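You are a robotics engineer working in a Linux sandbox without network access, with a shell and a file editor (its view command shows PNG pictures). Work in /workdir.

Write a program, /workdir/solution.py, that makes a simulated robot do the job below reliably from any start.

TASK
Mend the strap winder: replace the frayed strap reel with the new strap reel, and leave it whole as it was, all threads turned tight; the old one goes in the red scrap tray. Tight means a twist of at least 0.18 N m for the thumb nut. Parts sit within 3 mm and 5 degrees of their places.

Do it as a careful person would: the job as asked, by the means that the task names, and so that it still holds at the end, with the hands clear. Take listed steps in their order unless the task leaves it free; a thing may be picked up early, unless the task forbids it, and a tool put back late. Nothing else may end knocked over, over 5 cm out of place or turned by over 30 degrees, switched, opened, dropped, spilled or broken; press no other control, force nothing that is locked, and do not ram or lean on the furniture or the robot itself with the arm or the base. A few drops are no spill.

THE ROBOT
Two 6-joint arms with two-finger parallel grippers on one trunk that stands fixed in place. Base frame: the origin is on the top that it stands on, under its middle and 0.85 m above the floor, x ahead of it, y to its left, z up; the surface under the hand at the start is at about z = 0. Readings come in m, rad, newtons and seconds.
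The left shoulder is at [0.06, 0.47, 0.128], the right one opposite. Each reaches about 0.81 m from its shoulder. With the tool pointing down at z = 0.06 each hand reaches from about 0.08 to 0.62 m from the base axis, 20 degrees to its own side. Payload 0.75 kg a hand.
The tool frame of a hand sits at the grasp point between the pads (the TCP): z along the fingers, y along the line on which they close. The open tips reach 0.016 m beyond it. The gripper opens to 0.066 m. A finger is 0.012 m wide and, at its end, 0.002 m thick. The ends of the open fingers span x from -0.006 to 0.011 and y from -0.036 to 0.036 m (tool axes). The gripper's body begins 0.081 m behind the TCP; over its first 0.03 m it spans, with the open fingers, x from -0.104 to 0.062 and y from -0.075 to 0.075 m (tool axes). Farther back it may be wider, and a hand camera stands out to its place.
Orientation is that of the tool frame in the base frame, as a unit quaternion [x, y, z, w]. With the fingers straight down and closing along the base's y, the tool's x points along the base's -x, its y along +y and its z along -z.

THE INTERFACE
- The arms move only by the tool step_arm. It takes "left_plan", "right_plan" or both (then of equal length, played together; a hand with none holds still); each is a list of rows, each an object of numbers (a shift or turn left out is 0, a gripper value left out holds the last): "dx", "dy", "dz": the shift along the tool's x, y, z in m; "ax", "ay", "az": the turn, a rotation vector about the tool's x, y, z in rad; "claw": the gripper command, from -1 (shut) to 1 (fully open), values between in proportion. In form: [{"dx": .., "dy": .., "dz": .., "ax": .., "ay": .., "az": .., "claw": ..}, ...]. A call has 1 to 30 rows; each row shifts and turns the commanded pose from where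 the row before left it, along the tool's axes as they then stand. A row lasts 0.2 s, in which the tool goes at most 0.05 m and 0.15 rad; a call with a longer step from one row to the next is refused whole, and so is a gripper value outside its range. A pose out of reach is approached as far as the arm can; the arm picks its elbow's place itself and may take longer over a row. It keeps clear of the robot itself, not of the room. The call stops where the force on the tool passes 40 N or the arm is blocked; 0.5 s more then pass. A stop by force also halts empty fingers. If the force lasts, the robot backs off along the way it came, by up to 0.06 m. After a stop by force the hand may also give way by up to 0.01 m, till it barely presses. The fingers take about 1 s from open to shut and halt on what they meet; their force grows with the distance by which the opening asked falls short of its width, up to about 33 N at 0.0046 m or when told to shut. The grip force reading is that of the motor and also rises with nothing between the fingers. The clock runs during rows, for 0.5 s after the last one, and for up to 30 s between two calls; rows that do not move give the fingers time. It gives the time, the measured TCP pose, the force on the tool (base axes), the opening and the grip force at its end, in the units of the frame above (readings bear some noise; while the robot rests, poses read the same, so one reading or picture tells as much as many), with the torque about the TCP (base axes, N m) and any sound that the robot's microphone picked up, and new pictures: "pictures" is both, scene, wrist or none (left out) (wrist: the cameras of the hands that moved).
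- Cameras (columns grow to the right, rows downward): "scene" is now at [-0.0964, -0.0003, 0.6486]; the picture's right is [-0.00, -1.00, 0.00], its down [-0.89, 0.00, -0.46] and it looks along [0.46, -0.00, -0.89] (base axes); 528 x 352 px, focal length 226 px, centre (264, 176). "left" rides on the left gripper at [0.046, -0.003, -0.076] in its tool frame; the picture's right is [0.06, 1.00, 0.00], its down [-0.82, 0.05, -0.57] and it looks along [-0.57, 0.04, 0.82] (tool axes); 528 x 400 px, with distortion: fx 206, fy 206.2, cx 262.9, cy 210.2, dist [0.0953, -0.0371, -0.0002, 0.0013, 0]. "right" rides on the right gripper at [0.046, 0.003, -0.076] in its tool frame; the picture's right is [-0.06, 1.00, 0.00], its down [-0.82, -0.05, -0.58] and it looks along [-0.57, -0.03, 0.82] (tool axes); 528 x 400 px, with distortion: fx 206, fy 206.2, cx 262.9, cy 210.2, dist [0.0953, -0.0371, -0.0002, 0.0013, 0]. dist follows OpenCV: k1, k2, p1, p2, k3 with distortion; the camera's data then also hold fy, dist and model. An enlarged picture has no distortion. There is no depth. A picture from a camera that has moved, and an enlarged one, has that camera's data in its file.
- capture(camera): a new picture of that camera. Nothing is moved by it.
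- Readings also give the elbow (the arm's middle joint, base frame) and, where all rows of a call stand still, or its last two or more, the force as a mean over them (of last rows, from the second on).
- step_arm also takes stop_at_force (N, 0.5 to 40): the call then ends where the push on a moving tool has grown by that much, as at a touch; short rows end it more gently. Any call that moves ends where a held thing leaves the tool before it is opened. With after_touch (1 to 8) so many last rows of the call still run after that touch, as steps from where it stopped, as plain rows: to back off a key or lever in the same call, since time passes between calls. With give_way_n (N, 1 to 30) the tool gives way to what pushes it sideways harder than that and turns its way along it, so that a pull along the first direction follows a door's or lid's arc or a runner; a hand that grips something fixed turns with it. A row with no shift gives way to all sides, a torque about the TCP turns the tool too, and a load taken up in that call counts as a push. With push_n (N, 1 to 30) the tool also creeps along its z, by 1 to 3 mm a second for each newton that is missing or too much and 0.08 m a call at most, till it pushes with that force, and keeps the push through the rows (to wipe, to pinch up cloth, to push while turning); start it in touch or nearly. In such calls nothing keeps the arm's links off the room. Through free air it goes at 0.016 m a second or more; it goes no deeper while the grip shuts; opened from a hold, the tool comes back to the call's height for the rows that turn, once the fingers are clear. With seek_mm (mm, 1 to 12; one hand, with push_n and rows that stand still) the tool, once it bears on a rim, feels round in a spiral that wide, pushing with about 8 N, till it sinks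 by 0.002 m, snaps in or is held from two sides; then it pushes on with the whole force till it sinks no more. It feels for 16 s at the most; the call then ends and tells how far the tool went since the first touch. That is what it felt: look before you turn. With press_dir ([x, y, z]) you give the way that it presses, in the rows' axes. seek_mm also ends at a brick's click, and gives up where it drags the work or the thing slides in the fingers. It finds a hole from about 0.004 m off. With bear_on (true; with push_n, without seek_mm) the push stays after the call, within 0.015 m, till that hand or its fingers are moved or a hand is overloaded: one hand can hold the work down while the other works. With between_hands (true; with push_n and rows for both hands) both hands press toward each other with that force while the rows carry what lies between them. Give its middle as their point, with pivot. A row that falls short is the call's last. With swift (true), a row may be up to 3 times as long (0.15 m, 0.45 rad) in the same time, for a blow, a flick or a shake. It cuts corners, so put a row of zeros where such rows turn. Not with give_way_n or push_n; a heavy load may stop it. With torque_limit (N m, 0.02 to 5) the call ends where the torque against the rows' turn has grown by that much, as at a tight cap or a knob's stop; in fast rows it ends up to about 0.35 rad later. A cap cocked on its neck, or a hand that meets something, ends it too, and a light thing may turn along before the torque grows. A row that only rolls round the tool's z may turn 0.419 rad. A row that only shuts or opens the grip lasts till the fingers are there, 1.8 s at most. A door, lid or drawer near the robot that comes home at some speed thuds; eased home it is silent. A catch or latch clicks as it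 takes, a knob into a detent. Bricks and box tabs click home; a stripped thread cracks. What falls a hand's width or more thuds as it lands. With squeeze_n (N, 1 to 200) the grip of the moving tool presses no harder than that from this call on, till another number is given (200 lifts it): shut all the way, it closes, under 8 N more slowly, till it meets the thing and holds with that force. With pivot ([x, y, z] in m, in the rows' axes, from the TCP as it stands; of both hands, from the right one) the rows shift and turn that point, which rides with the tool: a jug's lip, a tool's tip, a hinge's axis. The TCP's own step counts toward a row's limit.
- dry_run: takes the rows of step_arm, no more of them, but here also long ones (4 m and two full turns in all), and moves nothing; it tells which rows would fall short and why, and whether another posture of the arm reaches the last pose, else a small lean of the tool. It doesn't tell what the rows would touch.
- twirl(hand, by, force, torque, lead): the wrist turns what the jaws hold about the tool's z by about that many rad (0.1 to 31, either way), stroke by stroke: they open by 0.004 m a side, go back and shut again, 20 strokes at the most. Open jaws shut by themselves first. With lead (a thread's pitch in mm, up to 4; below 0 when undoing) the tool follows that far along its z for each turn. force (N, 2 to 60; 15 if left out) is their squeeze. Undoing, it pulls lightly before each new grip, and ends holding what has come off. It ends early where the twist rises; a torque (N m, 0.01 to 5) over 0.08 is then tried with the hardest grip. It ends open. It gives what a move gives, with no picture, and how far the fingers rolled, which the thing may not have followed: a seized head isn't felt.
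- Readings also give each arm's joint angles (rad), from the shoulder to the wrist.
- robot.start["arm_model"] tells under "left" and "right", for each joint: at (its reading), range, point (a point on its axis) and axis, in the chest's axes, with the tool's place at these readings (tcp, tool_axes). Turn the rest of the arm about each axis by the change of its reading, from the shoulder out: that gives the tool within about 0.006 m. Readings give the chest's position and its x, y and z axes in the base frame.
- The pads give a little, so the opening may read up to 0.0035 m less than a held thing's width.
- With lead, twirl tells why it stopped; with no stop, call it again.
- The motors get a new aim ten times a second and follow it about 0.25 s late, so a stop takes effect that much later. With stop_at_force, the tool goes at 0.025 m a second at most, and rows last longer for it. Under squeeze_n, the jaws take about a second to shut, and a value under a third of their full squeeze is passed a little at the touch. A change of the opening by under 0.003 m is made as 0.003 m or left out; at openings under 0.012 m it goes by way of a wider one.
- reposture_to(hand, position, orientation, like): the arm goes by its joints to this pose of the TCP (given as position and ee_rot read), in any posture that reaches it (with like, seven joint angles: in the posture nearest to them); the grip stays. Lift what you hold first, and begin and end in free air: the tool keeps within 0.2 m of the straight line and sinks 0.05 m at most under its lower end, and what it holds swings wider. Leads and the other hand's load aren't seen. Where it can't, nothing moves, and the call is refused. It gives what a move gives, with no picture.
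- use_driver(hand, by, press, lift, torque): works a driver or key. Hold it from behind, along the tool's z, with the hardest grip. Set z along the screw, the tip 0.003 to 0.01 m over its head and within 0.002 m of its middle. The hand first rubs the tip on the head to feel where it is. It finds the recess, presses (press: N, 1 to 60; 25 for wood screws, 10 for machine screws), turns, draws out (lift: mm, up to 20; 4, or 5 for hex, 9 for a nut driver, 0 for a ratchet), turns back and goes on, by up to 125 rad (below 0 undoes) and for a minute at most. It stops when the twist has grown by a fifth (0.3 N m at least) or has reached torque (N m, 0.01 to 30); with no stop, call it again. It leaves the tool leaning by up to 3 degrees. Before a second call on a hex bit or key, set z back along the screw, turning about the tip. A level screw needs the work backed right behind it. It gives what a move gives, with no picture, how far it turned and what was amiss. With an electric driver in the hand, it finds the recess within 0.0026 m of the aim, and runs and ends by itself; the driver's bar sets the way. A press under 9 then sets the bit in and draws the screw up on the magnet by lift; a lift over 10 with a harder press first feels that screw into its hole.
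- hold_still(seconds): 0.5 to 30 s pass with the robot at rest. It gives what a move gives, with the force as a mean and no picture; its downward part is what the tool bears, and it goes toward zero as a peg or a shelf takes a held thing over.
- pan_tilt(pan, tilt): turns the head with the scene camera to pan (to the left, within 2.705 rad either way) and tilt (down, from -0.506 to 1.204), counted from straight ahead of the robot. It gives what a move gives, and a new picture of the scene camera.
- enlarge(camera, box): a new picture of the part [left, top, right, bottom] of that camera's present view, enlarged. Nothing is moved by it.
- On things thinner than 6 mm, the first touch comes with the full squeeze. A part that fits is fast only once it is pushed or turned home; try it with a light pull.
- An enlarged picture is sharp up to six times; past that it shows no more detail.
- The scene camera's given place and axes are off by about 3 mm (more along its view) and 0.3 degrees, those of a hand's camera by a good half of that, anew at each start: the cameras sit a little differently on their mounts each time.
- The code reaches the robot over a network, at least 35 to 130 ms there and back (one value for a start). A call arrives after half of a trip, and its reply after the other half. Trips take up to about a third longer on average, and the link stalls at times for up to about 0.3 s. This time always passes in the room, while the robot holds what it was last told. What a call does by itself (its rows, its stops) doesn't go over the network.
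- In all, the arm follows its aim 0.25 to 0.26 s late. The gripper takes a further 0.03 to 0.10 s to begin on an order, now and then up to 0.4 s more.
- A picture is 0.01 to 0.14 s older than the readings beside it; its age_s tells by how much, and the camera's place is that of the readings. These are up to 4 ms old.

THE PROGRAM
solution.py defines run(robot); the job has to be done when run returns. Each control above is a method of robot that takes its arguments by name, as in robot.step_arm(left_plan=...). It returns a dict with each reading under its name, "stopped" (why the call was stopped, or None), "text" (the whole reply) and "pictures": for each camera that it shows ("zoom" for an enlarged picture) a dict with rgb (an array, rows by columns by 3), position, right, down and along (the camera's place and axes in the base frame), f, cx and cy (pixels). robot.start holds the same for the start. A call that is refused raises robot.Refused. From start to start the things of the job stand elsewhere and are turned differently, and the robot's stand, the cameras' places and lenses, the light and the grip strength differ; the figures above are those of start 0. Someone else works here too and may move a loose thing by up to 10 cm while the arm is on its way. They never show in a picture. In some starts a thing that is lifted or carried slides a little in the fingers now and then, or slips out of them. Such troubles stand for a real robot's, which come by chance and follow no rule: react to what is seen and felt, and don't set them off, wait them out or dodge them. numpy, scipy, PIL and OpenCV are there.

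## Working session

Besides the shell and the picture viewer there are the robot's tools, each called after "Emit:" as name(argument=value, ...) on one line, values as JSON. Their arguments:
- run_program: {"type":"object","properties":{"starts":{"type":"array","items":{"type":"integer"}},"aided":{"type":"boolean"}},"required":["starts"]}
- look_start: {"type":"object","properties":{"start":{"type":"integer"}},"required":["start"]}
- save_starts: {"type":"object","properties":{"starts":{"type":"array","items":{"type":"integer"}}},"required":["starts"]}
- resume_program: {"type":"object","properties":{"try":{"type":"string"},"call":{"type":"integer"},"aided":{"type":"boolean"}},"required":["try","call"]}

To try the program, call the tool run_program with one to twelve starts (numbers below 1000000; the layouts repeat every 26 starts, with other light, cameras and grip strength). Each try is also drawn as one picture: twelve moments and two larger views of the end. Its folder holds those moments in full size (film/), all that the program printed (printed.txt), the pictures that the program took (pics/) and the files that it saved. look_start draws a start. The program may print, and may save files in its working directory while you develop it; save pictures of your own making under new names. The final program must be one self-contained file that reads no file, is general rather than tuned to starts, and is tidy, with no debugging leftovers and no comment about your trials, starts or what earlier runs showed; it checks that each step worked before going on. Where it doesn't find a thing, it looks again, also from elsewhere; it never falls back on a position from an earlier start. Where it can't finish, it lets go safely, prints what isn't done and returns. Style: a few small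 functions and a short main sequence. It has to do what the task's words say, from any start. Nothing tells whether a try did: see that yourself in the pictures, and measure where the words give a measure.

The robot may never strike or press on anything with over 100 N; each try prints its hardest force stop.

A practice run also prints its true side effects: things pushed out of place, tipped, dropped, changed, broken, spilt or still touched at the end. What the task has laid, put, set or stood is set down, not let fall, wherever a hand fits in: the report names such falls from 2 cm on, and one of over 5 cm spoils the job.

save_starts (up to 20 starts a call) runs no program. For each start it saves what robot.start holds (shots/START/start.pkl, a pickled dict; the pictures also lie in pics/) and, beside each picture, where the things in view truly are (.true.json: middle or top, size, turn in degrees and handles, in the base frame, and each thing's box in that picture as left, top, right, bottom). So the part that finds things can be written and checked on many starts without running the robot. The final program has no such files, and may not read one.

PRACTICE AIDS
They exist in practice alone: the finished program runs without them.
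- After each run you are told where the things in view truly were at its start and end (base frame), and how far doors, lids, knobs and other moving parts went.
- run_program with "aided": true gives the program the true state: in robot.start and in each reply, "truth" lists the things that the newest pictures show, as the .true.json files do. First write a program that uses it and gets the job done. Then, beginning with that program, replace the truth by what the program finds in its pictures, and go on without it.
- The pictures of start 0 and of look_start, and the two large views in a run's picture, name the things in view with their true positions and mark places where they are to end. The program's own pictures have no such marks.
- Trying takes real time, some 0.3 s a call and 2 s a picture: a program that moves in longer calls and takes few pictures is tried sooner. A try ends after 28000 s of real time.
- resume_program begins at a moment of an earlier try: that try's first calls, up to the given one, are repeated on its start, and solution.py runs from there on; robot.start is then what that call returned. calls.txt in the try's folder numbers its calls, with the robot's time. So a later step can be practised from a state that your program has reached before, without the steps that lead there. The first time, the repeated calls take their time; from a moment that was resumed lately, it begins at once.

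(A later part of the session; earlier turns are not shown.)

View /workdir/v/a.png

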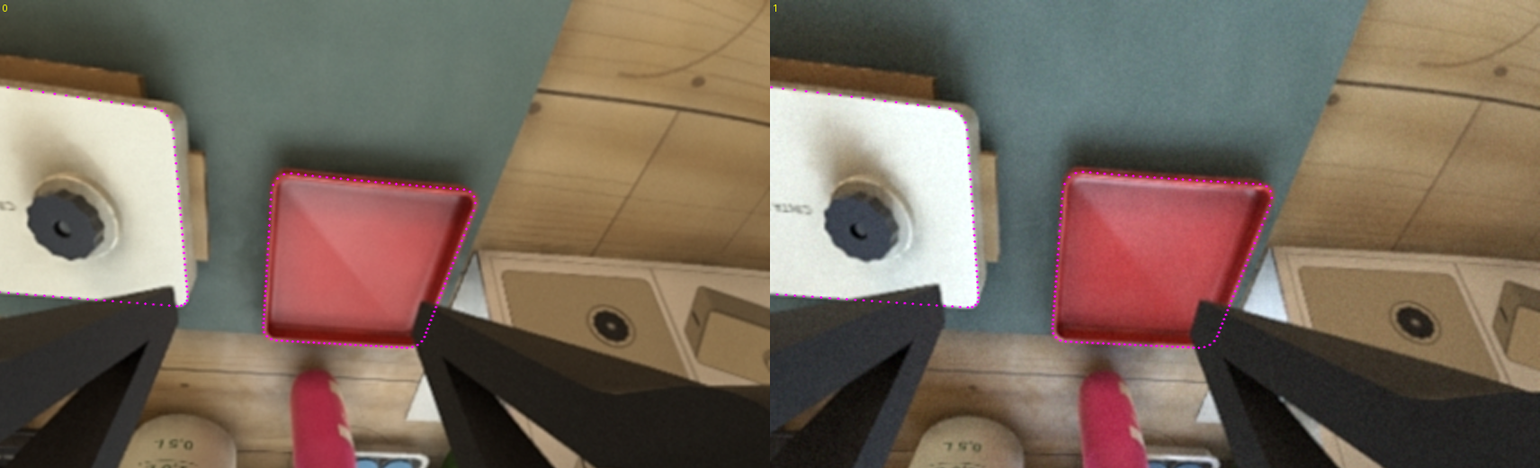

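```bash
cd /workdir && ls && ls src runs && cat src/0head.py src/1vision.py
```

```text
devlog.py
e1.py
e2.py
e3.py
e4.py
e5.py
e6.py
e7.py
kin0.py
m.py
pics
runs
shots
solution.py
src
start0
t1.py
t10.py
t11.py
t2.py
t3.py
t4.py
t5.py
t6.py
t7.py
t8.py
t9.py
v
vis0.py
vt.py
xlib.py
runs:
003_start0
004_start0
005_start3
006_start16
006_start3
007_start16
008_start16
009_start16
010_start16
011_start3
011_start7

src:
0head.py
1vision.py
2arm.py
"""Mends the strap winder: takes off nut and cover, swaps the reel, and closes it tight again.

Things are found by matching their known outlines in the pictures. The same match against the
winder tells how far each hand truly is from where its motors read it.
"""
import cv2
import numpy as np
from scipy.ndimage import gaussian_filter, map_coordinates
from scipy.optimize import least_squares
from scipy.spatial.transform import Rotation

UP = np.array([0.0, 0.0, 1.0])
DOWN = np.diag([-1.0, 1.0, -1.0])      # tool axes with the fingers straight down


class Trouble(Exception):
    """A step that could not be done."""


def turn(vector):
    return Rotation.from_rotvec(vector).as_matrix()


def rotvec(matrix):
    return Rotation.from_matrix(matrix).as_rotvec()


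def yawed(angle):
    return turn(UP * angle)


def at_height(point, z):
    return np.array([point[0], point[1], z])


def flat_distance(a, b):
    return float(np.hypot(a[0] - b[0], a[1] - b[1]))


# ---------------------------------------------------------------- seeing

GREY = np.array([1.0, 1.0, 1.0]) / 3
RED = np.array([0.6, -0.6, 0.0])


class Outline:
    """Edge points with their tangents. Sign: +1 brighter outside, -1 darker outside, 0 either."""

    def __init__(self, points, tangents, signs, tint=GREY):
        self.points, self.tangents, self.signs, self.tint = points, tangents, signs, tint

    def __add__(self, other):
        return Outline(np.vstack([self.points, other.points]), np.vstack([self.tangents, other.tangents]),
                       np.r_[self.signs, other.signs], self.tint)

    def raised(self, height):
        return Outline(self.points + UP * height, self.tangents, self.signs, self.tint)


def ring(radius, z, sign, count):
    angles = (np.arange(count) + 0.5) * 2 * np.pi / count
    out = np.c_[np.cos(angles), np.sin(angles), np.zeros(count)]
    return Outline(out * radius + UP * z, np.cross(UP, out), np.full(count, sign))


def line(start, end, sign, count, tint=GREY):
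    """The outside lies to the right of the way from start to end, as the camera sees it."""
    way = np.subtract(end, start)
    return Outline(np.linspace(start, end, count), np.tile(way / np.linalg.norm(way), (count, 1)),
                   np.full(count, sign), tint)


def frame(half_x, half_y, corner, middle_y, z, sign, count, tint=GREY):
    """The straight sides of a rectangle with rounded corners."""
    x, y, x_in, y_in = half_x, half_y, half_x - corner, half_y - corner
    ends = [((x, -y_in), (x, y_in)), ((x_in, y), (-x_in, y)), ((-x, y_in), (-x, -y_in)), ((-x_in, -y), (x_in, -y))]
    sides = [line((a[0], a[1] + middle_y, z), (b[0], b[1] + middle_y, z), sign, count, tint) for a, b in ends]
    return sum(sides[1:], sides[0])


class View:
    """A picture and the camera that took it."""

    def __init__(self, picture):
        self.rgb = picture['rgb'].astype(np.float32)
        self.position = np.array(picture['position'], float)
        self.axes = Rotation.from_matrix(np.c_[picture['right'], picture['down'], picture['along']]).as_matrix()
        self.focal = np.array([picture['f'], picture.get('fy', picture['f'])])
        self.centre = np.array([picture['cx'], picture['cy']]) - 0.5
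        self.dist = np.array(picture.get('dist', np.zeros(5)), float)
        self.clear = np.zeros(self.rgb.shape[:2], np.uint8)
        self.clear[3:-3, 3:-3] = 1
        self.smooth = gaussian_filter(self.rgb, (0.7, 0.7, 0))

    def project(self, points):
        local = (points - self.position) @ self.axes
        depth = np.maximum(local[..., 2], 1e-3)
        x, y = local[..., 0] / depth, local[..., 1] / depth
        r2 = np.minimum(x * x + y * y, 2.6)
        k1, k2, p1, p2 = self.dist[:4]
        gain = 1 + k1 * r2 + k2 * r2 * r2
        return np.stack([x * gain + 2 * p1 * x * y + p2 * (r2 + 2 * x * x),
                         y * gain + p1 * (r2 + 2 * y * y) + 2 * p2 * x * y], -1) * self.focal + self.centre

    def pixels_per_metre(self, point):
        return self.focal[0] / max((point - self.position) @ self.axes[:, 2], 0.05)

    def hide(self, corners):
        """Leaves out what lies behind this polygon."""
        polygon = [np.clip(self.project(corners), -5000, 5000).astype(np.int32)]
        cv2.fillPoly(self.clear, polygon, 0)
        cv2.polylines(self.clear, polygon, True, 0, int(self.focal[0] / 30))

    def sample(self, image, pixels):
        column = np.clip(pixels[..., 0] + 0.5, 0, image.shape[1] - 1).astype(int)
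        row = np.clip(pixels[..., 1] + 0.5, 0, image.shape[0] - 1).astype(int)
        return image[row, column]

    def colour(self, points):
        pixels = self.project(points)
        seen = self.sample(self.clear, pixels) > 0
        return np.median(self.sample(self.smooth, pixels)[seen if seen.any() else slice(None)], axis=0)

    def trace(self, outline, position, axes):
        """Pixels of an outline and their outward normals; position may hold many candidates."""
        points = position[..., None, :] + outline.points @ axes.T
        pixels = self.project(points)
        along = self.project(points + 1e-3 * outline.tangents @ axes.T) - pixels
        along /= np.linalg.norm(along, axis=-1, keepdims=True) + 1e-9
        return pixels, along[..., ::-1] * [-1, 1]

    def edge_field(self, blur, tint):
        """For each pixel the direction of its edge, signed and unsigned, near length 1 where it is distinct."""
        down, right = np.gradient(gaussian_filter(np.log(self.rgb + 20), (blur, blur, 0)) * blur, axis=(0, 1))
        signed = np.stack([right @ tint, down @ tint], -1)
        unsigned = np.stack([(right ** 2 - down ** 2).mean(2), (2 * right * down).mean(2)], -1)
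        size = np.linalg.norm(signed, axis=-1, keepdims=True) + 1e-9
        power = (right ** 2 + down ** 2).mean(2, keepdims=True) + 1e-12
        field = np.dstack([signed / size * np.tanh(size / 0.08), unsigned / power * np.tanh(np.sqrt(power) / 0.05)])
        return field * self.clear[..., None]

    def edges(self, outline, pixels, normals, reach):
        """Offset along each normal to the likeliest edge, and that edge's contrast."""
        steps = np.arange(-reach - 1, reach + 1.01, 0.5)
        spots = pixels[:, None] + steps[:, None] * normals[:, None]
        profile = np.stack([map_coordinates(self.smooth[..., c], [spots[..., 1], spots[..., 0]], order=1, mode='nearest')
                            for c in range(3)], -1)
        slope = profile[:, 2:] - profile[:, :-2]
        signs = outline.signs[:, None]
        slope = np.where(signs == 0, np.sqrt((slope ** 2).mean(2)), signs * (slope @ outline.tint))
        low, mid, high, steps = slope[:, :-2], slope[:, 1:-1], slope[:, 2:], steps[2:-2]
        contrast = np.where((mid >= low) & (mid > high), mid, 0) / (profile[:, 2:-2].mean(2) + 20)
        best = np.argmax(np.sqrt(np.maximum(contrast, 0)) * np.exp(-(steps / reach) ** 2 / 2), axis=1)
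        low, mid, high, contrast = (a[np.arange(len(best)), best] for a in (low, mid, high, contrast))
        return steps[best] + 0.25 * (low - high) / np.minimum(low - 2 * mid + high, -1e-6), contrast


class Match:
    """A fitted pose; quality is the share of the visible outline that lies on edges."""

    def __init__(self, position, axes, quality, seen):
        self.position, self.axes, self.quality, self.seen = position, axes, quality, seen

    @property
    def merit(self):
        return self.quality * min(1.0, self.seen / 0.6)


def refine(view, outline, position, axes, shift, tilt, yaw, reach):
    """Fits a pose to the edges within reach (m); shift, tilt and yaw are how far it may well be off."""
    spread = np.r_[shift, tilt, tilt, yaw] + 1e-7
    pose = lambda x: (position + x[:3] * spread[:3], axes @ turn(x[3:] * spread[3:]))
    scale = view.pixels_per_metre(position)
    slop = max(1.0, 0.0007 * scale)
    x = np.zeros(6)
    for pixel_reach in np.geomspace(max(reach * scale, 3 * slop), 2 * slop, 5):
        pixels, normals = view.trace(outline, *pose(x))
        offset, contrast = view.edges(outline, pixels, normals, pixel_reach)
        seen = view.sample(view.clear, pixels) > 0
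        weight = seen * np.clip(contrast / 0.04, 0, 1)
        found = pixels + offset[:, None] * normals

        def errors(x):
            place, rot = pose(x)
            return ((view.project(place + outline.points @ rot.T) - found) * normals).sum(1)

        bound = pixel_reach / 4
        x = least_squares(lambda x: np.r_[errors(x) * weight, 0.5 * x], x, loss='cauchy', f_scale=bound, max_nfev=15).x
    fits = seen & (contrast > 0.02) & (np.abs(errors(x)) < slop)
    return Match(*pose(x), fits.sum() / max(seen.sum(), 1), seen.mean())


def candidates(view, outline, positions, turns, step, count):
    """The best few distinct poses out of a grid of positions, step apart, and a list of turns."""
    field = view.edge_field(max(1.0, 0.5 * step * view.pixels_per_metre(positions.mean(0))), outline.tint)
    thin = slice(None, None, 1 + len(outline.signs) // 70)
    outline = Outline(outline.points[thin], outline.tangents[thin], outline.signs[thin])
    scores = np.zeros((len(turns), len(positions)))
    for k, axes in enumerate(turns):
        for first in range(0, len(positions), 4000):
            pixels, normals = view.trace(outline, positions[first:first + 4000], axes)
            edge, nx, ny = view.sample(field, pixels), normals[..., 0], normals[..., 1]
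            scores[k, first:first + 4000] = np.where(
                outline.signs == 0, edge[..., 2] * (nx * nx - ny * ny) + edge[..., 3] * 2 * nx * ny,
                outline.signs * (edge[..., 0] * nx + edge[..., 1] * ny)).mean(1)
    best = []
    for _ in range(count):
        k, i = np.unravel_index(scores.argmax(), scores.shape)
        best.append((positions[i], turns[k]))
        scores[:, np.linalg.norm(positions - positions[i], axis=1) < 2.5 * step] = -1
    return best


def grid(centre, spans, step):
    ticks = [np.arange(-int(span / step), int(span / step) + 1) * step for span in spans]
    return centre + np.stack(np.meshgrid(*ticks), -1).reshape(-1, 3)
```

```bash
cd /workdir && cat src/2arm.py && cat devlog.py vt.py m.py
```

```text
# ---------------------------------------------------------------- moving

JOINTS = [0, 1, 3, 4, 5, 6]            # the readings also list a joint that never moves
SLACK = np.array([0.0055, 0.015, 0.004, 0.002, 0.002, 0.005])   # rad by which friction holds each joint back
ROW_KEYS = ('dx', 'dy', 'dz', 'ax', 'ay', 'az')


class Chain:
    """The joints of one arm."""

    def __init__(self, start, side):
        model, chest = start['arm_model'][side], np.array(start['chest position'])
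        self.rest, self.limits, self.axes = (np.array(model[key])[JOINTS] for key in ('at', 'range', 'axis'))
        self.points = np.array(model['point'])[JOINTS] + chest
        self.tcp = np.array(model['tcp']) + chest
        self.tool = Rotation.from_matrix(np.transpose(model['tool_axes'])).as_matrix()

    def forward(self, angles):
        """Tool position, tool axes and Jacobian."""
        rot, shift, axes, points = np.eye(3), np.zeros(3), [], []
        for axis, point, step in zip(self.axes, self.points, turn(self.axes * (angles - self.rest)[:, None])):
            axes.append(rot @ axis)
            points.append(rot @ point + shift)
            shift = shift + rot @ (point - step @ point)
            rot = rot @ step
        tcp = rot @ self.tcp + shift
        return tcp, rot @ self.tool, np.vstack([np.cross(axes, tcp - np.array(points)).T, np.transpose(axes)])

    def solve(self, position, axes, angles):
        """Joint angles near the given ones for a tool pose, and by how much they miss it."""
        angles = angles.copy()
        for _ in range(30):
            tcp, rot, jacobian = self.forward(angles)
            error = np.r_[position - tcp, rotvec(axes @ rot.T)]
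            if np.abs(error).max() < 1e-5:
                break
            step = np.linalg.solve(jacobian.T @ jacobian + 1e-6 * np.eye(6), jacobian.T @ error)
            angles += step / max(1.0, np.abs(step).max() / 0.4)
            angles[2] = max(angles[2], 0.25)       # keep the elbow bent
        return angles, np.abs(error).max()


class Hand:
    """One arm. Poses are true ones: the readings plus the error last seen by the hand's camera."""

    def __init__(self, robot, side):
        self.robot, self.side = robot, side
        self.chain = Chain(robot.start, side)
        self.offset, self.skew = np.zeros(3), np.eye(3)
        self.mount = np.zeros(3)
        self.take(robot.start)
        self.aim = self.angles.copy()

    def take(self, reply):
        self.reply = reply
        self.read_position = np.array(reply[self.side + '_position'])
        self.read_axes = Rotation.from_quat(reply[self.side + '_ee_rot']).as_matrix()
        coarse = np.array(reply[self.side + '_joint angles'])[JOINTS]
        fine, miss = self.chain.solve(self.read_position, self.read_axes, coarse)
        self.angles = fine if miss < 1e-3 else coarse
        self.gap = reply[self.side + '_finger_gap']

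    @property
    def position(self):
        return self.read_position + self.offset

    @property
    def axes(self):
        return self.skew @ self.read_axes

    def step(self, rows, **options):
        self.take(self.robot.step_arm(**{self.side + '_plan': rows}, **options))

    def move(self, position, axes, pace=0.025, touching=False):
        """Goes along a straight line, with each joint's aim led ahead by what its friction takes."""
        shift = position - self.position
        twist = rotvec(axes @ self.axes.T)
        count = int(np.clip(max(np.linalg.norm(shift) / pace, np.linalg.norm(twist) / 0.1), 1, 28) + 0.99)
        before, stuck, angles, lead, aims = self.angles, self.angles.copy(), self.angles, self.aim - self.angles, [self.aim]
        for share in np.arange(1, count + 1) / count:
            angles, _ = self.chain.solve(self.read_position + shift * share,
                                         self.skew.T @ turn(twist * share) @ self.axes, angles)
            moving = np.abs(angles - stuck) > SLACK / 8
            lead = np.where(moving, SLACK * np.sign(angles - stuck), np.clip(lead, -SLACK, SLACK))
            last = np.where(moving, angles - stuck, 0 if share * count < 1.5 else last)
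            stuck = np.where(moving, angles, stuck)
            aims.append(angles + lead)
        poses = [self.chain.forward(aim)[:2] for aim in aims]
        rows = [dict(zip(ROW_KEYS, np.r_[r0.T @ (p1 - p0), rotvec(r0.T @ r1)].tolist()))
                for (p0, r0), (p1, r1) in zip(poses, poses[1:])]
        self.step(rows + [{}])
        self.aim = aims[-1]
        if not touching or self.reply['stopped']:
            sliding = np.abs(self.angles - before) > SLACK / 2 + 0.002
            self.aim = self.angles + np.where(sliding, lead, np.clip(self.aim - self.angles, -SLACK, SLACK))



# ---- development logging
import pickle as _pk, time as _time
class _Log:
    def __init__(self, robot):
        self._r = robot; self.start = robot.start; self.Refused = robot.Refused; self.log = []
        self._add('start', {}, robot.start)
    def _add(self, name, kw, r):
        d = {k: v for k, v in r.items() if k != 'pictures'}
        d['pictures'] = {c: {a: b for a, b in p.items() if a != 'rgb'} for c, p in r.get('pictures', {}).items()}
        self.log.append((name, kw, d))
    def __getattr__(self, name):
        f = getattr(self._r, name)
        def g(**kw):
            r = f(**kw); self._add(name, kw, r); return r
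        return g
_run = run
def run(robot):
    L = _Log(robot)
    try: _run(L)
    finally: _pk.dump(L.log, open('log.pkl', 'wb'))
import sys,json,glob,pickle,time,os
from PIL import Image
from m import montage
for f in sorted(glob.glob('src/[0-9]*.py')): exec(open(f).read())
np.set_printoptions(precision=4,suppress=True,linewidth=170)
def loadpic(fn):
    d=json.load(open(fn[:-4]+'.json')); d['rgb']=np.array(Image.open(fn).convert('RGB')); return d
def draw(view,items,s=1,gamma=1):
    im=255*(view.rgb/255)**gamma; im[view.clear==0]=im[view.clear==0]*.7+[0,0,60]
    im=cv2.resize(im.astype(np.uint8),None,fx=s,fy=s,interpolation=cv2.INTER_CUBIC)
    for o,p,R in items:
        for u in (view.project(p+o.points@R.T)+0.5)*s-0.5:
            if np.all(np.abs(u)<1e4): cv2.circle(im,(int(round(u[0]*16)),int(round(u[1]*16))),12,(255,0,255),-1,cv2.LINE_AA,4)
    return im
def truth(s): return {t['name']:t for c in ['scene','left','right'] for t in json.load(open(f'shots/{s}/pics/000_{c}.true.json'))['things']}
import sys
from PIL import Image, ImageDraw
def montage(files, out, cols=3, scale=1.0, labels=None):
    ims=[Image.open(f).convert('RGB') if isinstance(f,str) else Image.fromarray(f) for f in files]
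    w=max(i.width for i in ims); h=max(i.height for i in ims)
    rows=(len(ims)+cols-1)//cols
    M=Image.new('RGB',(w*cols,h*rows))
    for k,i in enumerate(ims):
        d=ImageDraw.Draw(i)
        t=labels[k] if labels else (files[k][-40:] if isinstance(files[k],str) else str(k))
        d.text((3,3),t,fill=(255,255,0))
        M.paste(i,((k%cols)*w,(k//cols)*h))
    if scale!=1: M=M.resize((int(M.width*scale),int(M.height*scale)),Image.LANCZOS)
    M.save(out)
if __name__=='__main__':
    montage(sys.argv[4:],sys.argv[1],int(sys.argv[2]),float(sys.argv[3]))
```

```bash
cd /workdir && cat xlib.py && cat vis0.py | head -150
```

```text
import numpy as np, cv2, json, pickle, glob, os
from PIL import Image
from scipy.spatial.transform import Rotation as Rot
from scipy.ndimage import map_coordinates, gaussian_filter
from scipy.optimize import least_squares
np.set_printoptions(precision=4,suppress=True,linewidth=160)
def loadpic(fn):
    d=json.load(open(fn[:-4]+'.json')); d['rgb']=np.array(Image.open(fn).convert('RGB')); return d
class Cam:
    def __init__(s,pic):
        s.p=np.array(pic['position'],float); s.R=Rot.from_matrix(np.column_stack([pic['right'],pic['down'],pic['along']])).as_matrix()
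        s.f=np.array([pic['f'],pic.get('fy',pic['f'])]); s.c=np.array([pic['cx'],pic['cy']])-0.5
        s.k=np.array(pic.get('dist',np.zeros(5)),float); s.rgb=pic['rgb']
    def proj(s,P,p=None,R=None):
        q=(P-(s.p if p is None else p))@(s.R if R is None else R)
        x,y=q[...,0]/q[...,2],q[...,1]/q[...,2]; r2=x*x+y*y; k=s.k
        g=1+k[0]*r2+k[1]*r2*r2
        return np.stack([x*g+2*k[2]*x*y+k[3]*(r2+2*x*x),y*g+k[2]*(r2+2*y*y)+2*k[3]*x*y],-1)*s.f+s.c
    def ray(s,uv):
        uv=np.array(uv,float).reshape(-1,1,2)
        K=np.array([[s.f[0],0,s.c[0]],[0,s.f[1],s.c[1]],[0,0,1]])
        n=cv2.undistortPoints(uv,K,s.k).reshape(-1,2)
        return np.c_[n,np.ones(len(n))]@s.R.T
def circle(r,z,c=(0,0),n=60):
    a=np.arange(n)*2*np.pi/n
    return np.c_[c[0]+r*np.cos(a),c[1]+r*np.sin(a),np.full(n,z)]
def rrect(hx,hy,r,z,c=(0,0),n=24):
    P=[]
    cs=[(hx-r,hy-r),(-hx+r,hy-r),(-hx+r,-hy+r),(hx-r,-hy+r)]
    for i,cc in enumerate(cs):
        a=(i+np.linspace(0,1,5))*np.pi/2
        arc=np.c_[cc[0]+r*np.cos(a),cc[1]+r*np.sin(a)]
        nx=np.array(cs[(i+1)%4])+r*np.array([np.cos(a[-1]),np.sin(a[-1])])
        P+= [arc, np.linspace(arc[-1],nx,n+2)[1:-1]]
    P=np.vstack(P)+c
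    return np.c_[P,np.full(len(P),z)]
def normals(uv):
    t=np.roll(uv,-1,0)-np.roll(uv,1,0); t/=np.linalg.norm(t,axis=1)[:,None]+1e-9
    n=np.c_[t[:,1],-t[:,0]]
    if np.sum((uv-uv.mean(0))*n)<0: n=-n
    return n
def edges(gray,uv,n,reach,sign):
    s=np.arange(-reach,reach+.01,.5)
    X=uv[:,None,:]+s[None,:,None]*n[:,None,:]
    prof=map_coordinates(gray,[X[...,1],X[...,0]],order=1,mode='nearest')
    g=np.gradient(prof,axis=1)*2
    g=g*sign if sign else np.abs(g)
    i=np.argmax(g[:,1:-1],1)+1; k=np.arange(len(uv))
    a,b,c=g[k,i-1],g[k,i],g[k,i+1]
    off=s[i]+.5*np.clip(.5*(a-c)/np.minimum(a-2*b+c,-1e-6),-1,1)
    ok=(uv[:,0]>2)&(uv[:,1]>2)&(uv[:,0]<gray.shape[1]-3)&(uv[:,1]<gray.shape[0]-3)&(b>=a)&(b>=c)
    return uv+off[:,None]*n,b*ok
def fitcam(cam,curves,reaches=(14,8,4,2.5),x0=None,prior=(.02,.2),thr=4):
    gray=gaussian_filter(cam.rgb.astype(float).mean(2),.7)
    x=np.zeros(6) if x0 is None else x0
    ps=lambda x:(cam.p+x[:3],Rot.from_rotvec(x[3:]).as_matrix()@cam.R)
    for reach in reaches:
        obs=[]
        for P,sg in curves:
            uv=cam.proj(P,*ps(x)); n=normals(uv); e,w=edges(gray,uv,n,reach,sg); k=w>thr
            obs.append((k,e[k],n[k]))
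        def res(x): return np.concatenate([((cam.proj(P[k],*ps(x))-e)*n).sum(1) for (P,sg),(k,e,n) in zip(curves,obs)]+[x[:3]/prior[0]*.3,x[3:]/prior[1]*.3])
        x=least_squares(res,x,loss='cauchy',f_scale=reach/8,x_scale=[.001]*3+[.01]*3).x
    return x,ps(x),obs,res(x)
DOWN=np.diag([-1.,1,-1]); UP=np.array([0,0,1.])
def Rz(a): return Rot.from_rotvec([0,0,a]).as_matrix()
class Hand:
    def __init__(s,robot,side):
        s.robot=robot; s.side=side; s.r=robot.start; s.dp=np.zeros(3); s.dR=np.eye(3); s.m=np.zeros(3)
    def read(s): return np.array(s.r[s.side+'_position']),Rot.from_quat(s.r[s.side+'_ee_rot']).as_matrix()
    def pose(s):
        p,R=s.read(); return p+s.dp,s.dR@R
    def show(s,n):
        p,R=s.pose(); r=s.r
        extra=[l for l in r['text'].split('\n') if not l.startswith(('left_','right_','chest','head','t:','left joints','right joints'))]
        print(n,p,np.degrees(Rot.from_matrix(R@DOWN.T).as_rotvec()).round(1),'F',r[s.side+'_ft_force'],'M',r[s.side+'_moment'],'gap',r[s.side+'_finger_gap'],r[s.side+'_grip_force'],(r['stopped'] or '')[:70],[e for e in extra if 'stopped in row' not in e] or '')
    def step(s,rows,**kw):
        s.r=s.robot.step_arm(**{s.side+'_plan':rows},**kw); return s.r
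    def move(s,p2,R2,step=0.03,gain=1,**kw):
        p,R=s.read(); dp=(p2-s.dp-p)*gain; rv=Rot.from_matrix(R.T@s.dR.T@R2).as_rotvec()*gain
        n=int(max(1,np.ceil(np.linalg.norm(dp)/step),np.ceil(np.linalg.norm(rv)/0.12))); out=[]
        for i in range(n):
            d=(R@Rot.from_rotvec(rv*i/n).as_matrix()).T@dp/n
            out.append(dict(zip(('dx','dy','dz','ax','ay','az'),map(float,np.r_[d,rv/n]))))
        return s.step(out,**kw)
    def settle(s,p2,R2,tol=.001,n=6):
        s.move(p2,R2)
        for i in range(n):
            e=p2-s.pose()[0]
            if np.linalg.norm(e[:2])<tol and abs(e[2])<3*tol: break
            s.move(p2,R2,gain=.7)
    def calib(s,curves,quiet=False):
        pic=s.robot.capture(camera=s.side)['pictures'][s.side]; c=Cam(pic); p,R=s.read(); c.p=c.p+R@s.m
        x0=np.r_[p+s.dp+s.dR@(c.p-p)-c.p,Rot.from_matrix(s.dR).as_rotvec()]
        x,(pc,Rc),obs,res=fitcam(c,curves,reaches=(24,16,12,8,4,2.5) if not s.dp.any() else (8,4,2.5),thr=8,x0=x0)
        s.dR=Rc@c.R.T; s.dp=pc+s.dR@(p-c.p)-p
        print('calib',s.dp*1000,np.degrees(x[3:]).round(2),np.median(abs(res)).round(2))

    def mount(s):
        c=Cam(s.robot.capture(camera=s.side)['pictures'][s.side]); p,R=s.read(); c.p=(c.p-p)@R; c.R=R.T@c.R
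        gray=gaussian_filter(c.rgb.astype(float),(.7,.7,0)).max(2); m=np.zeros(3)
        t=lambda a,b,lo,hi,n:np.array(a)+(np.array(b)-a)*np.linspace(lo,hi,n)[:,None]
        Ls=[(P*[1,sy,1],np.array([.005,.034*sy,.008])) for sy in(1,-1) for P in (t([.0087,.033,.016],[-.0014,.033,.016],.1,.8,8),t([-.0014,.033,.016],[-.0079,.033,-.024],.06,.6,14),t([.0087,.034,.016],[.0119,.046,-.004],.08,.8,10))]
        for reach in (8,6,4,2,2):
            ob=[]
            for P,ins in Ls:
                uv=c.proj(P,c.p+m); d=uv[-1]-uv[0]; n=np.array([d[1],-d[0]])/np.linalg.norm(d); n=np.tile(n*np.sign(n@(uv[0]-c.proj(ins,c.p+m))),(len(P),1))
                e,w=edges(gray,uv,n,reach,1); ob.append((P,e,n,w>4))
            m=least_squares(lambda m:np.concatenate([((c.proj(P,c.p+m)-e)*n).sum(1)*k for P,e,n,k in ob]),m,loss='cauchy',f_scale=reach/8,x_scale=.001).x
        s.m=m; print('mount',m*1000)
    def q5(s): return s.r[s.side+'_joint angles'][6]
    def roll(s,a,**kw):
        n=int(np.ceil(abs(a)/.41)); return s.step([{'az':a/n}]*n,**kw)
    def claw(s,v,**kw): return s.step([{'claw':v}],**kw)
    def tr(s,name):
        r=s.robot.capture(camera=s.side); print('   truth',[(t['name'][-9:],t['centre'],t['yaw'],t['tilt']) for t in r['truth'] if any(n in t['name'] for n in name) and 'tilt' in t])
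import numpy as np, cv2, json, pickle, glob, os
from PIL import Image
from scipy.spatial.transform import Rotation as Rot
from scipy.ndimage import map_coordinates, gaussian_filter
from scipy.optimize import least_squares
np.set_printoptions(precision=4,suppress=True,linewidth=160)
def loadpic(fn):
    d=json.load(open(fn[:-4]+'.json')); d['rgb']=np.array(Image.open(fn).convert('RGB')); return d
class Cam:
    def __init__(s,pic):
        s.p=np.array(pic['position'],float); s.R=Rot.from_matrix(np.column_stack([pic['right'],pic['down'],pic['along']])).as_matrix()
        s.f=np.array([pic['f'],pic.get('fy',pic['f'])]); s.c=np.array([pic['cx'],pic['cy']])-0.5
        s.k=np.array(pic.get('dist',np.zeros(5)),float); s.rgb=pic['rgb']
    def proj(s,P,p=None,R=None):
        q=(P-(s.p if p is None else p))@(s.R if R is None else R)
        x,y=q[...,0]/q[...,2],q[...,1]/q[...,2]; r2=x*x+y*y; k=s.k
        g=1+k[0]*r2+k[1]*r2*r2
        return np.stack([x*g+2*k[2]*x*y+k[3]*(r2+2*x*x),y*g+k[2]*(r2+2*y*y)+2*k[3]*x*y],-1)*s.f+s.c
    def ray(s,uv):
        uv=np.array(uv,float).reshape(-1,1,2)
        K=np.array([[s.f[0],0,s.c[0]],[0,s.f[1],s.c[1]],[0,0,1]])
        n=cv2.undistortPoints(uv,K,s.k).reshape(-1,2)
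        return np.c_[n,np.ones(len(n))]@s.R.T
def circle(r,z,c=(0,0),n=60):
    a=np.arange(n)*2*np.pi/n
    return np.c_[c[0]+r*np.cos(a),c[1]+r*np.sin(a),np.full(n,z)]
def rrect(hx,hy,r,z,c=(0,0),n=24):
    P=[]
    cs=[(hx-r,hy-r),(-hx+r,hy-r),(-hx+r,-hy+r),(hx-r,-hy+r)]
    for i,cc in enumerate(cs):
        a=(i+np.linspace(0,1,5))*np.pi/2
        arc=np.c_[cc[0]+r*np.cos(a),cc[1]+r*np.sin(a)]
        nx=np.array(cs[(i+1)%4])+r*np.array([np.cos(a[-1]),np.sin(a[-1])])
        P+= [arc, np.linspace(arc[-1],nx,n+2)[1:-1]]
    P=np.vstack(P)+c
    return np.c_[P,np.full(len(P),z)]
def draw(cam,curves,p=None,R=None,s=2,col=(255,0,255)):
    im=cv2.resize(cam.rgb,None,fx=s,fy=s,interpolation=cv2.INTER_CUBIC)
    for P in curves:
        for u in (cam.proj(P,p,R)+0.5)*s-0.5:
            if np.all(np.abs(u)<1e4): cv2.circle(im,(int(round(u[0]*16)),int(round(u[1]*16))),12,col,-1,cv2.LINE_AA,4)
    return im
def normals(uv):
    t=np.roll(uv,-1,0)-np.roll(uv,1,0); t/=np.linalg.norm(t,axis=1)[:,None]+1e-9
    n=np.c_[t[:,1],-t[:,0]]
    if np.sum((uv-uv.mean(0))*n)<0: n=-n
    return n
def edges(gray,uv,n,reach,sign):
    s=np.arange(-reach,reach+.01,.5)
    X=uv[:,None,:]+s[None,:,None]*n[:,None,:]
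    prof=map_coordinates(gray,[X[...,1],X[...,0]],order=1,mode='nearest')
    g=np.gradient(prof,axis=1)*2
    g=g*sign if sign else np.abs(g)
    i=np.argmax(g[:,1:-1],1)+1; k=np.arange(len(uv))
    a,b,c=g[k,i-1],g[k,i],g[k,i+1]
    off=s[i]+.5*np.clip(.5*(a-c)/np.minimum(a-2*b+c,-1e-6),-1,1)
    ok=(uv[:,0]>2)&(uv[:,1]>2)&(uv[:,0]<gray.shape[1]-3)&(uv[:,1]<gray.shape[0]-3)&(b>=a)&(b>=c)
    return uv+off[:,None]*n,b*ok
def fitcam(cam,curves,reaches=(14,8,4,2.5),x0=None,prior=(.02,.2),thr=4):
    gray=gaussian_filter(cam.rgb.astype(float).mean(2),.7)
    x=np.zeros(6) if x0 is None else x0
    ps=lambda x:(cam.p+x[:3],Rot.from_rotvec(x[3:]).as_matrix()@cam.R)
    for reach in reaches:
        obs=[]
        for P,sg in curves:
            uv=cam.proj(P,*ps(x)); n=normals(uv); e,w=edges(gray,uv,n,reach,sg); k=w>thr
            obs.append((k,e[k],n[k]))
        def res(x): return np.concatenate([((cam.proj(P[k],*ps(x))-e)*n).sum(1) for (P,sg),(k,e,n) in zip(curves,obs)]+[x[:3]/prior[0]*.3,x[3:]/prior[1]*.3])
        x=least_squares(res,x,loss='cauchy',f_scale=reach/8,x_scale=[.001]*3+[.01]*3).x
    return x,ps(x),obs,res(x)
```

```bash
cd /workdir && ls runs/009_start16/pics runs/010_start16/pics runs/008_start16/pics runs/003_start0/pics runs/004_start0/pics runs/005_start3/pics runs/007_start16/pics | grep -v json | tr '\n' ' '; cat e6.py | head -60; cat shots/0/pics/000_scene.true.json | head -c 3500
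```

```text
runs/003_start0/pics: 000_left.png 000_right.png 000_scene.png 001_zoom.png 002_zoom.png 003_zoom.png 004_zoom.png 006_zoom.png 007_left.png 007_scene.png 008_zoom.png 009_zoom.png  runs/004_start0/pics: 000_left.png 000_right.png 000_scene.png 008_right.png 009_zoom.png 016_right.png 017_zoom.png 023_right.png 024_zoom.png 025_zoom.png 049_right.png  runs/005_start3/pics: 000_left.png 000_right.png 000_scene.png 014_right.png 027_right.png 039_right.png 052_right.png 065_right.png 077_right.png 090_right.png 103_right.png 115_right.png 128_right.png 141_right.png 153_right.png  runs/007_start16/pics: 000_left.png 000_right.png 000_scene.png 010_right.png 013_right.png 022_right.png 025_right.png 029_right.png 037_right.png 046_right.png 058_right.png 059_zoom.png 062_right.png 065_right.png 068_right.png  runs/008_start16/pics: 000_left.png 000_right.png 000_scene.png 010_right.png 011_right.png 012_right.png 025_right.png 034_right.png 043_right.png 052_right.png 061_right.png 070_right.png 079_right.png  runs/009_start16/pics: 095_right.png 096_zoom.png 101_right.png 104_right.png 106_right.png 112_right.png 113_zoom.png 123_right.png 125_right.png 134_right.png 138_right.png 140_right.png 148_right.png 149_zoom.png 150_zoom.png 153_right.png 154_zoom.png 163_scene.png 164_zoom.png  runs/010_start16/pics: 165_zoom.png 186_right.png 198_right.png 200_right.png 205_right.png 215_right.png 225_right.png 228_right.png 232_right.png 257_right.png 267_right.png 269_right.png 274_right.png 289_right.png 305_right.png 308_right.png def run(robot):
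    H=Hand(robot,'right'); H.m=np.array([-2.17,-2.39,1.05])/1000; H.dp=np.array([3.58,-3.88,.27])/1000; H.dR=Rot.from_rotvec(np.radians([-2.65,-.53,-2.48])).as_matrix()
    s=np.array([.362,-.012,0]); z=lambda h:UP*h; R=DOWN; o=-R[:,0]*.003
    def where(n):
        return np.array([t['centre'] for t in robot.capture(camera='right')['truth'] if t['name']==n][0])
    def pick(n,p,h,hi):
        H.move(p+z(hi),R); H.settle(p+z(h+.03)+o,R); H.settle(p+z(h+.012)+o,R); H.settle(p+z(h)+o,R); H.claw(-1,squeeze_n=200); H.show('grip')
        H.move(p+z(hi)+o,R,step=.008); H.show('up')
        return where(n)-H.pose()[0]
    def put(n,p,off,h,top):
        H.settle(p+z(top+.02)-off,R); H.settle(p+z(top+.008)-off,R,tol=.0007); H.show('over'); H.tr([n,'case'])
        H.move(p+z(h-.006)-off,R,step=.004,stop_at_force=10); H.show('down'); H.tr([n,'case']); H.claw(.8); H.move(H.pose()[0]+z(.06),R,step=.01); H.claw(1); H.tr([n,'case'])
    off=pick('frayed strap reel',s,.056,.135); H.move(np.array([.245,-.26,.135]),R)
    put('frayed',np.array([.245,-.26,0]),off,.027,.03)
    off=pick('new strap reel',np.array([.358,-.204,0]),.052,.135); H.move(s+z(.135),R)
    put('new',s,off,.031,.0985)
    off=pick('winder cover',np.array([.225,-.009,0]),.039,.125); H.move(s+z(.125),R)
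    put('cover',s+[0,-.019,0],off,.056,.0915)
    off=pick('thumb nut',np.array([.2505,-.161,0]),.028,.12); H.move(s+z(.12),R)
    H.settle(s+z(.11)-off,R); H.settle(s+z(.097)-off,R,tol=.0007); H.show('over'); H.tr(['nut','case'])
    H.move(s+z(.079)-off,R,step=.003,stop_at_force=8); H.show('down'); H.tr(['nut','case'])
{"time_s": 0.0, "things": [{"name": "new strap reel", "centre": [0.407, -0.259, 0.027], "size": [0.09, 0.09, 0.036], "yaw": -61.0, "tilt": 0, "foot_top_z": [0.009, 0.045], "box": [324, 118, 352, 142]}, {"name": "winder cover", "centre": [0.363, -0.08, 0.056], "size": [0.15, 0.112, 0.022], "yaw": -90.0, "tilt": 0, "foot_top_z": [0.045, 0.067], "box": [265, 120, 312, 149]}, {"name": "thumb nut", "centre": [0.363, -0.061, 0.076], "size": [0.034, 0.034, 0.018], "yaw": -90.0, "tilt": 0, "foot_top_z": [0.067, 0.085], "box": [277, 124, 288, 135]}, {"name": "red scrap tray", "top": [0.395, 0.12, 0.013], "size": [0.134, 0.119], "yaw": -90.0}, {"name": "stain spray trigger", "centre": [0.503, 0.103, 0.183], "handles": [[0.5, 0.102, 0.172]], "moves": "turns", "axis": [0.17, -0.98, 0.0], "pivot": [0.508, 0.103, 0.21], "now": -0.0, "shut_open": [0.0, 18.0]}, {"name": "scrap tray", "centre": [0.395, 0.12, 0.02], "size": [0.14, 0.125, 0.022], "yaw": -90.0, "tilt": 0, "foot_top_z": [0.009, 0.031], "box": [206, 117, 249, 149]}, {"name": "stain spray", "centre": [0.535, 0.108, 0.118], "size": [0.108, 0.055, 0.236], "yaw": -170.0, "tilt": 0, "foot_top_z": [0.0, 0.236], "box": [223, 44, 241, 112]}, {"name": "winder case", "centre": [0.363, -0.08, 0.045], "size": [0.15, 0.112, 0.071], "yaw": -90.0, "tilt": 0, "foot_top_z": [0.009, 0.08], "box": [265, 128, 311, 156]}, {"name": "winder board", "centre": [0.333, -0.08, 0.012], "size": [0.58, 0.265, 0.023], "yaw": -90.0, "tilt":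 0, "foot_top_z": [0.0, 0.023], "box": [196, 119, 382, 186]}, {"name": "soap flaker crank", "centre": [0.293, -0.48, 0.098], "handles": [[0.28, -0.48, 0.08]], "moves": "turns", "axis": [1.0, 0.0, 0.0], "pivot": [0.324, -0.48, 0.135], "now": 0.0, "shut_open": [0.0, 360.0], "box": [416, 125, 437, 159]}, {"name": "rechargeable battery", "centre": [0.498, -0.27, 0.025], "size": [0.014, 0.014, 0.05], "yaw": -90.0, "tilt": 0, "foot_top_z": [0.0, 0.051], "box": [333, 103, 341, 115]}, {"name": "rechargeable battery", "centre": [0.498, -0.21, 0.025], "size": [0.014, 0.014, 0.05], "yaw": -90.0, "tilt": 0, "foot_top_z": [0.0, 0.051], "box": [317, 103, 324, 115]}, {"name": "rechargeable battery", "centre": [0.51, -0.24, 0.025], "size": [0.014, 0.014, 0.05], "yaw": -90.0, "tilt": 0, "foot_top_z": [0.0, 0.051], "box": [325, 100, 332, 113]}, {"name": "rechargeable battery", "centre": [0.51, -0.18, 0.025], "size": [0.014, 0.014, 0.05], "yaw": -90.0, "tilt": 0, "foot_top_z": [0.0, 0.051], "box": [309, 100, 315, 113]}, {"name": "sprayer pump handle", "centre": [0.63, -0.03, 0.241], "handles": [[0.63, -0.03, 0.246]], "moves": "slides", "axis": [0.0, 0.0, 1.0], "now": 0.0, "shut_open": [0.0, 0.09], "box": [270, 16, 275, 37]}, {"name": "flake drawer", "centre": [0.371, -0.48, 0.027], "handles": [[0.303, -0.48, 0.035]], "moves": "slides", "axis": [-1.0, 0.0, 0.0], "now": 0.0, "shut_open": [0.0, 0.08], "box": [393, 140, 429, 153]}]}
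```

View /workdir/start0/pics/000_scene.png

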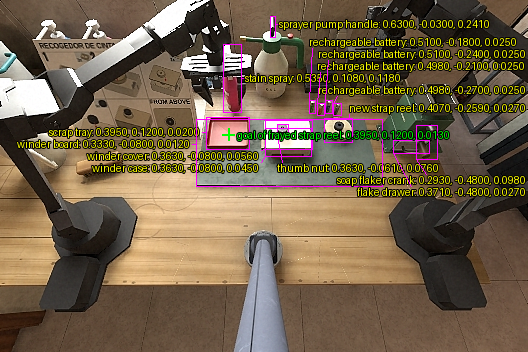

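```bash
cd /workdir && python3 m.py v/a.png 3 1.0 runs/003_start0/pics/00{1,2,3,4}_zoom.png runs/003_start0/pics/008_zoom.png runs/009_start16/pics/164_zoom.png && python3 m.py v/b.png 3 1.0 runs/008_start16/pics/0{10,25}_right.png runs/009_start16/pics/{095,106,123,140,148,153}_right.png runs/010_start16/pics/{186,205,228,289}_right.png; python3 -c "
from PIL import Image
print(Image.open('/workdir/v/a.png').size, Image.open('/workdir/v/b.png').size)"
```

```text
(1584, 798) (1584, 1600)
```

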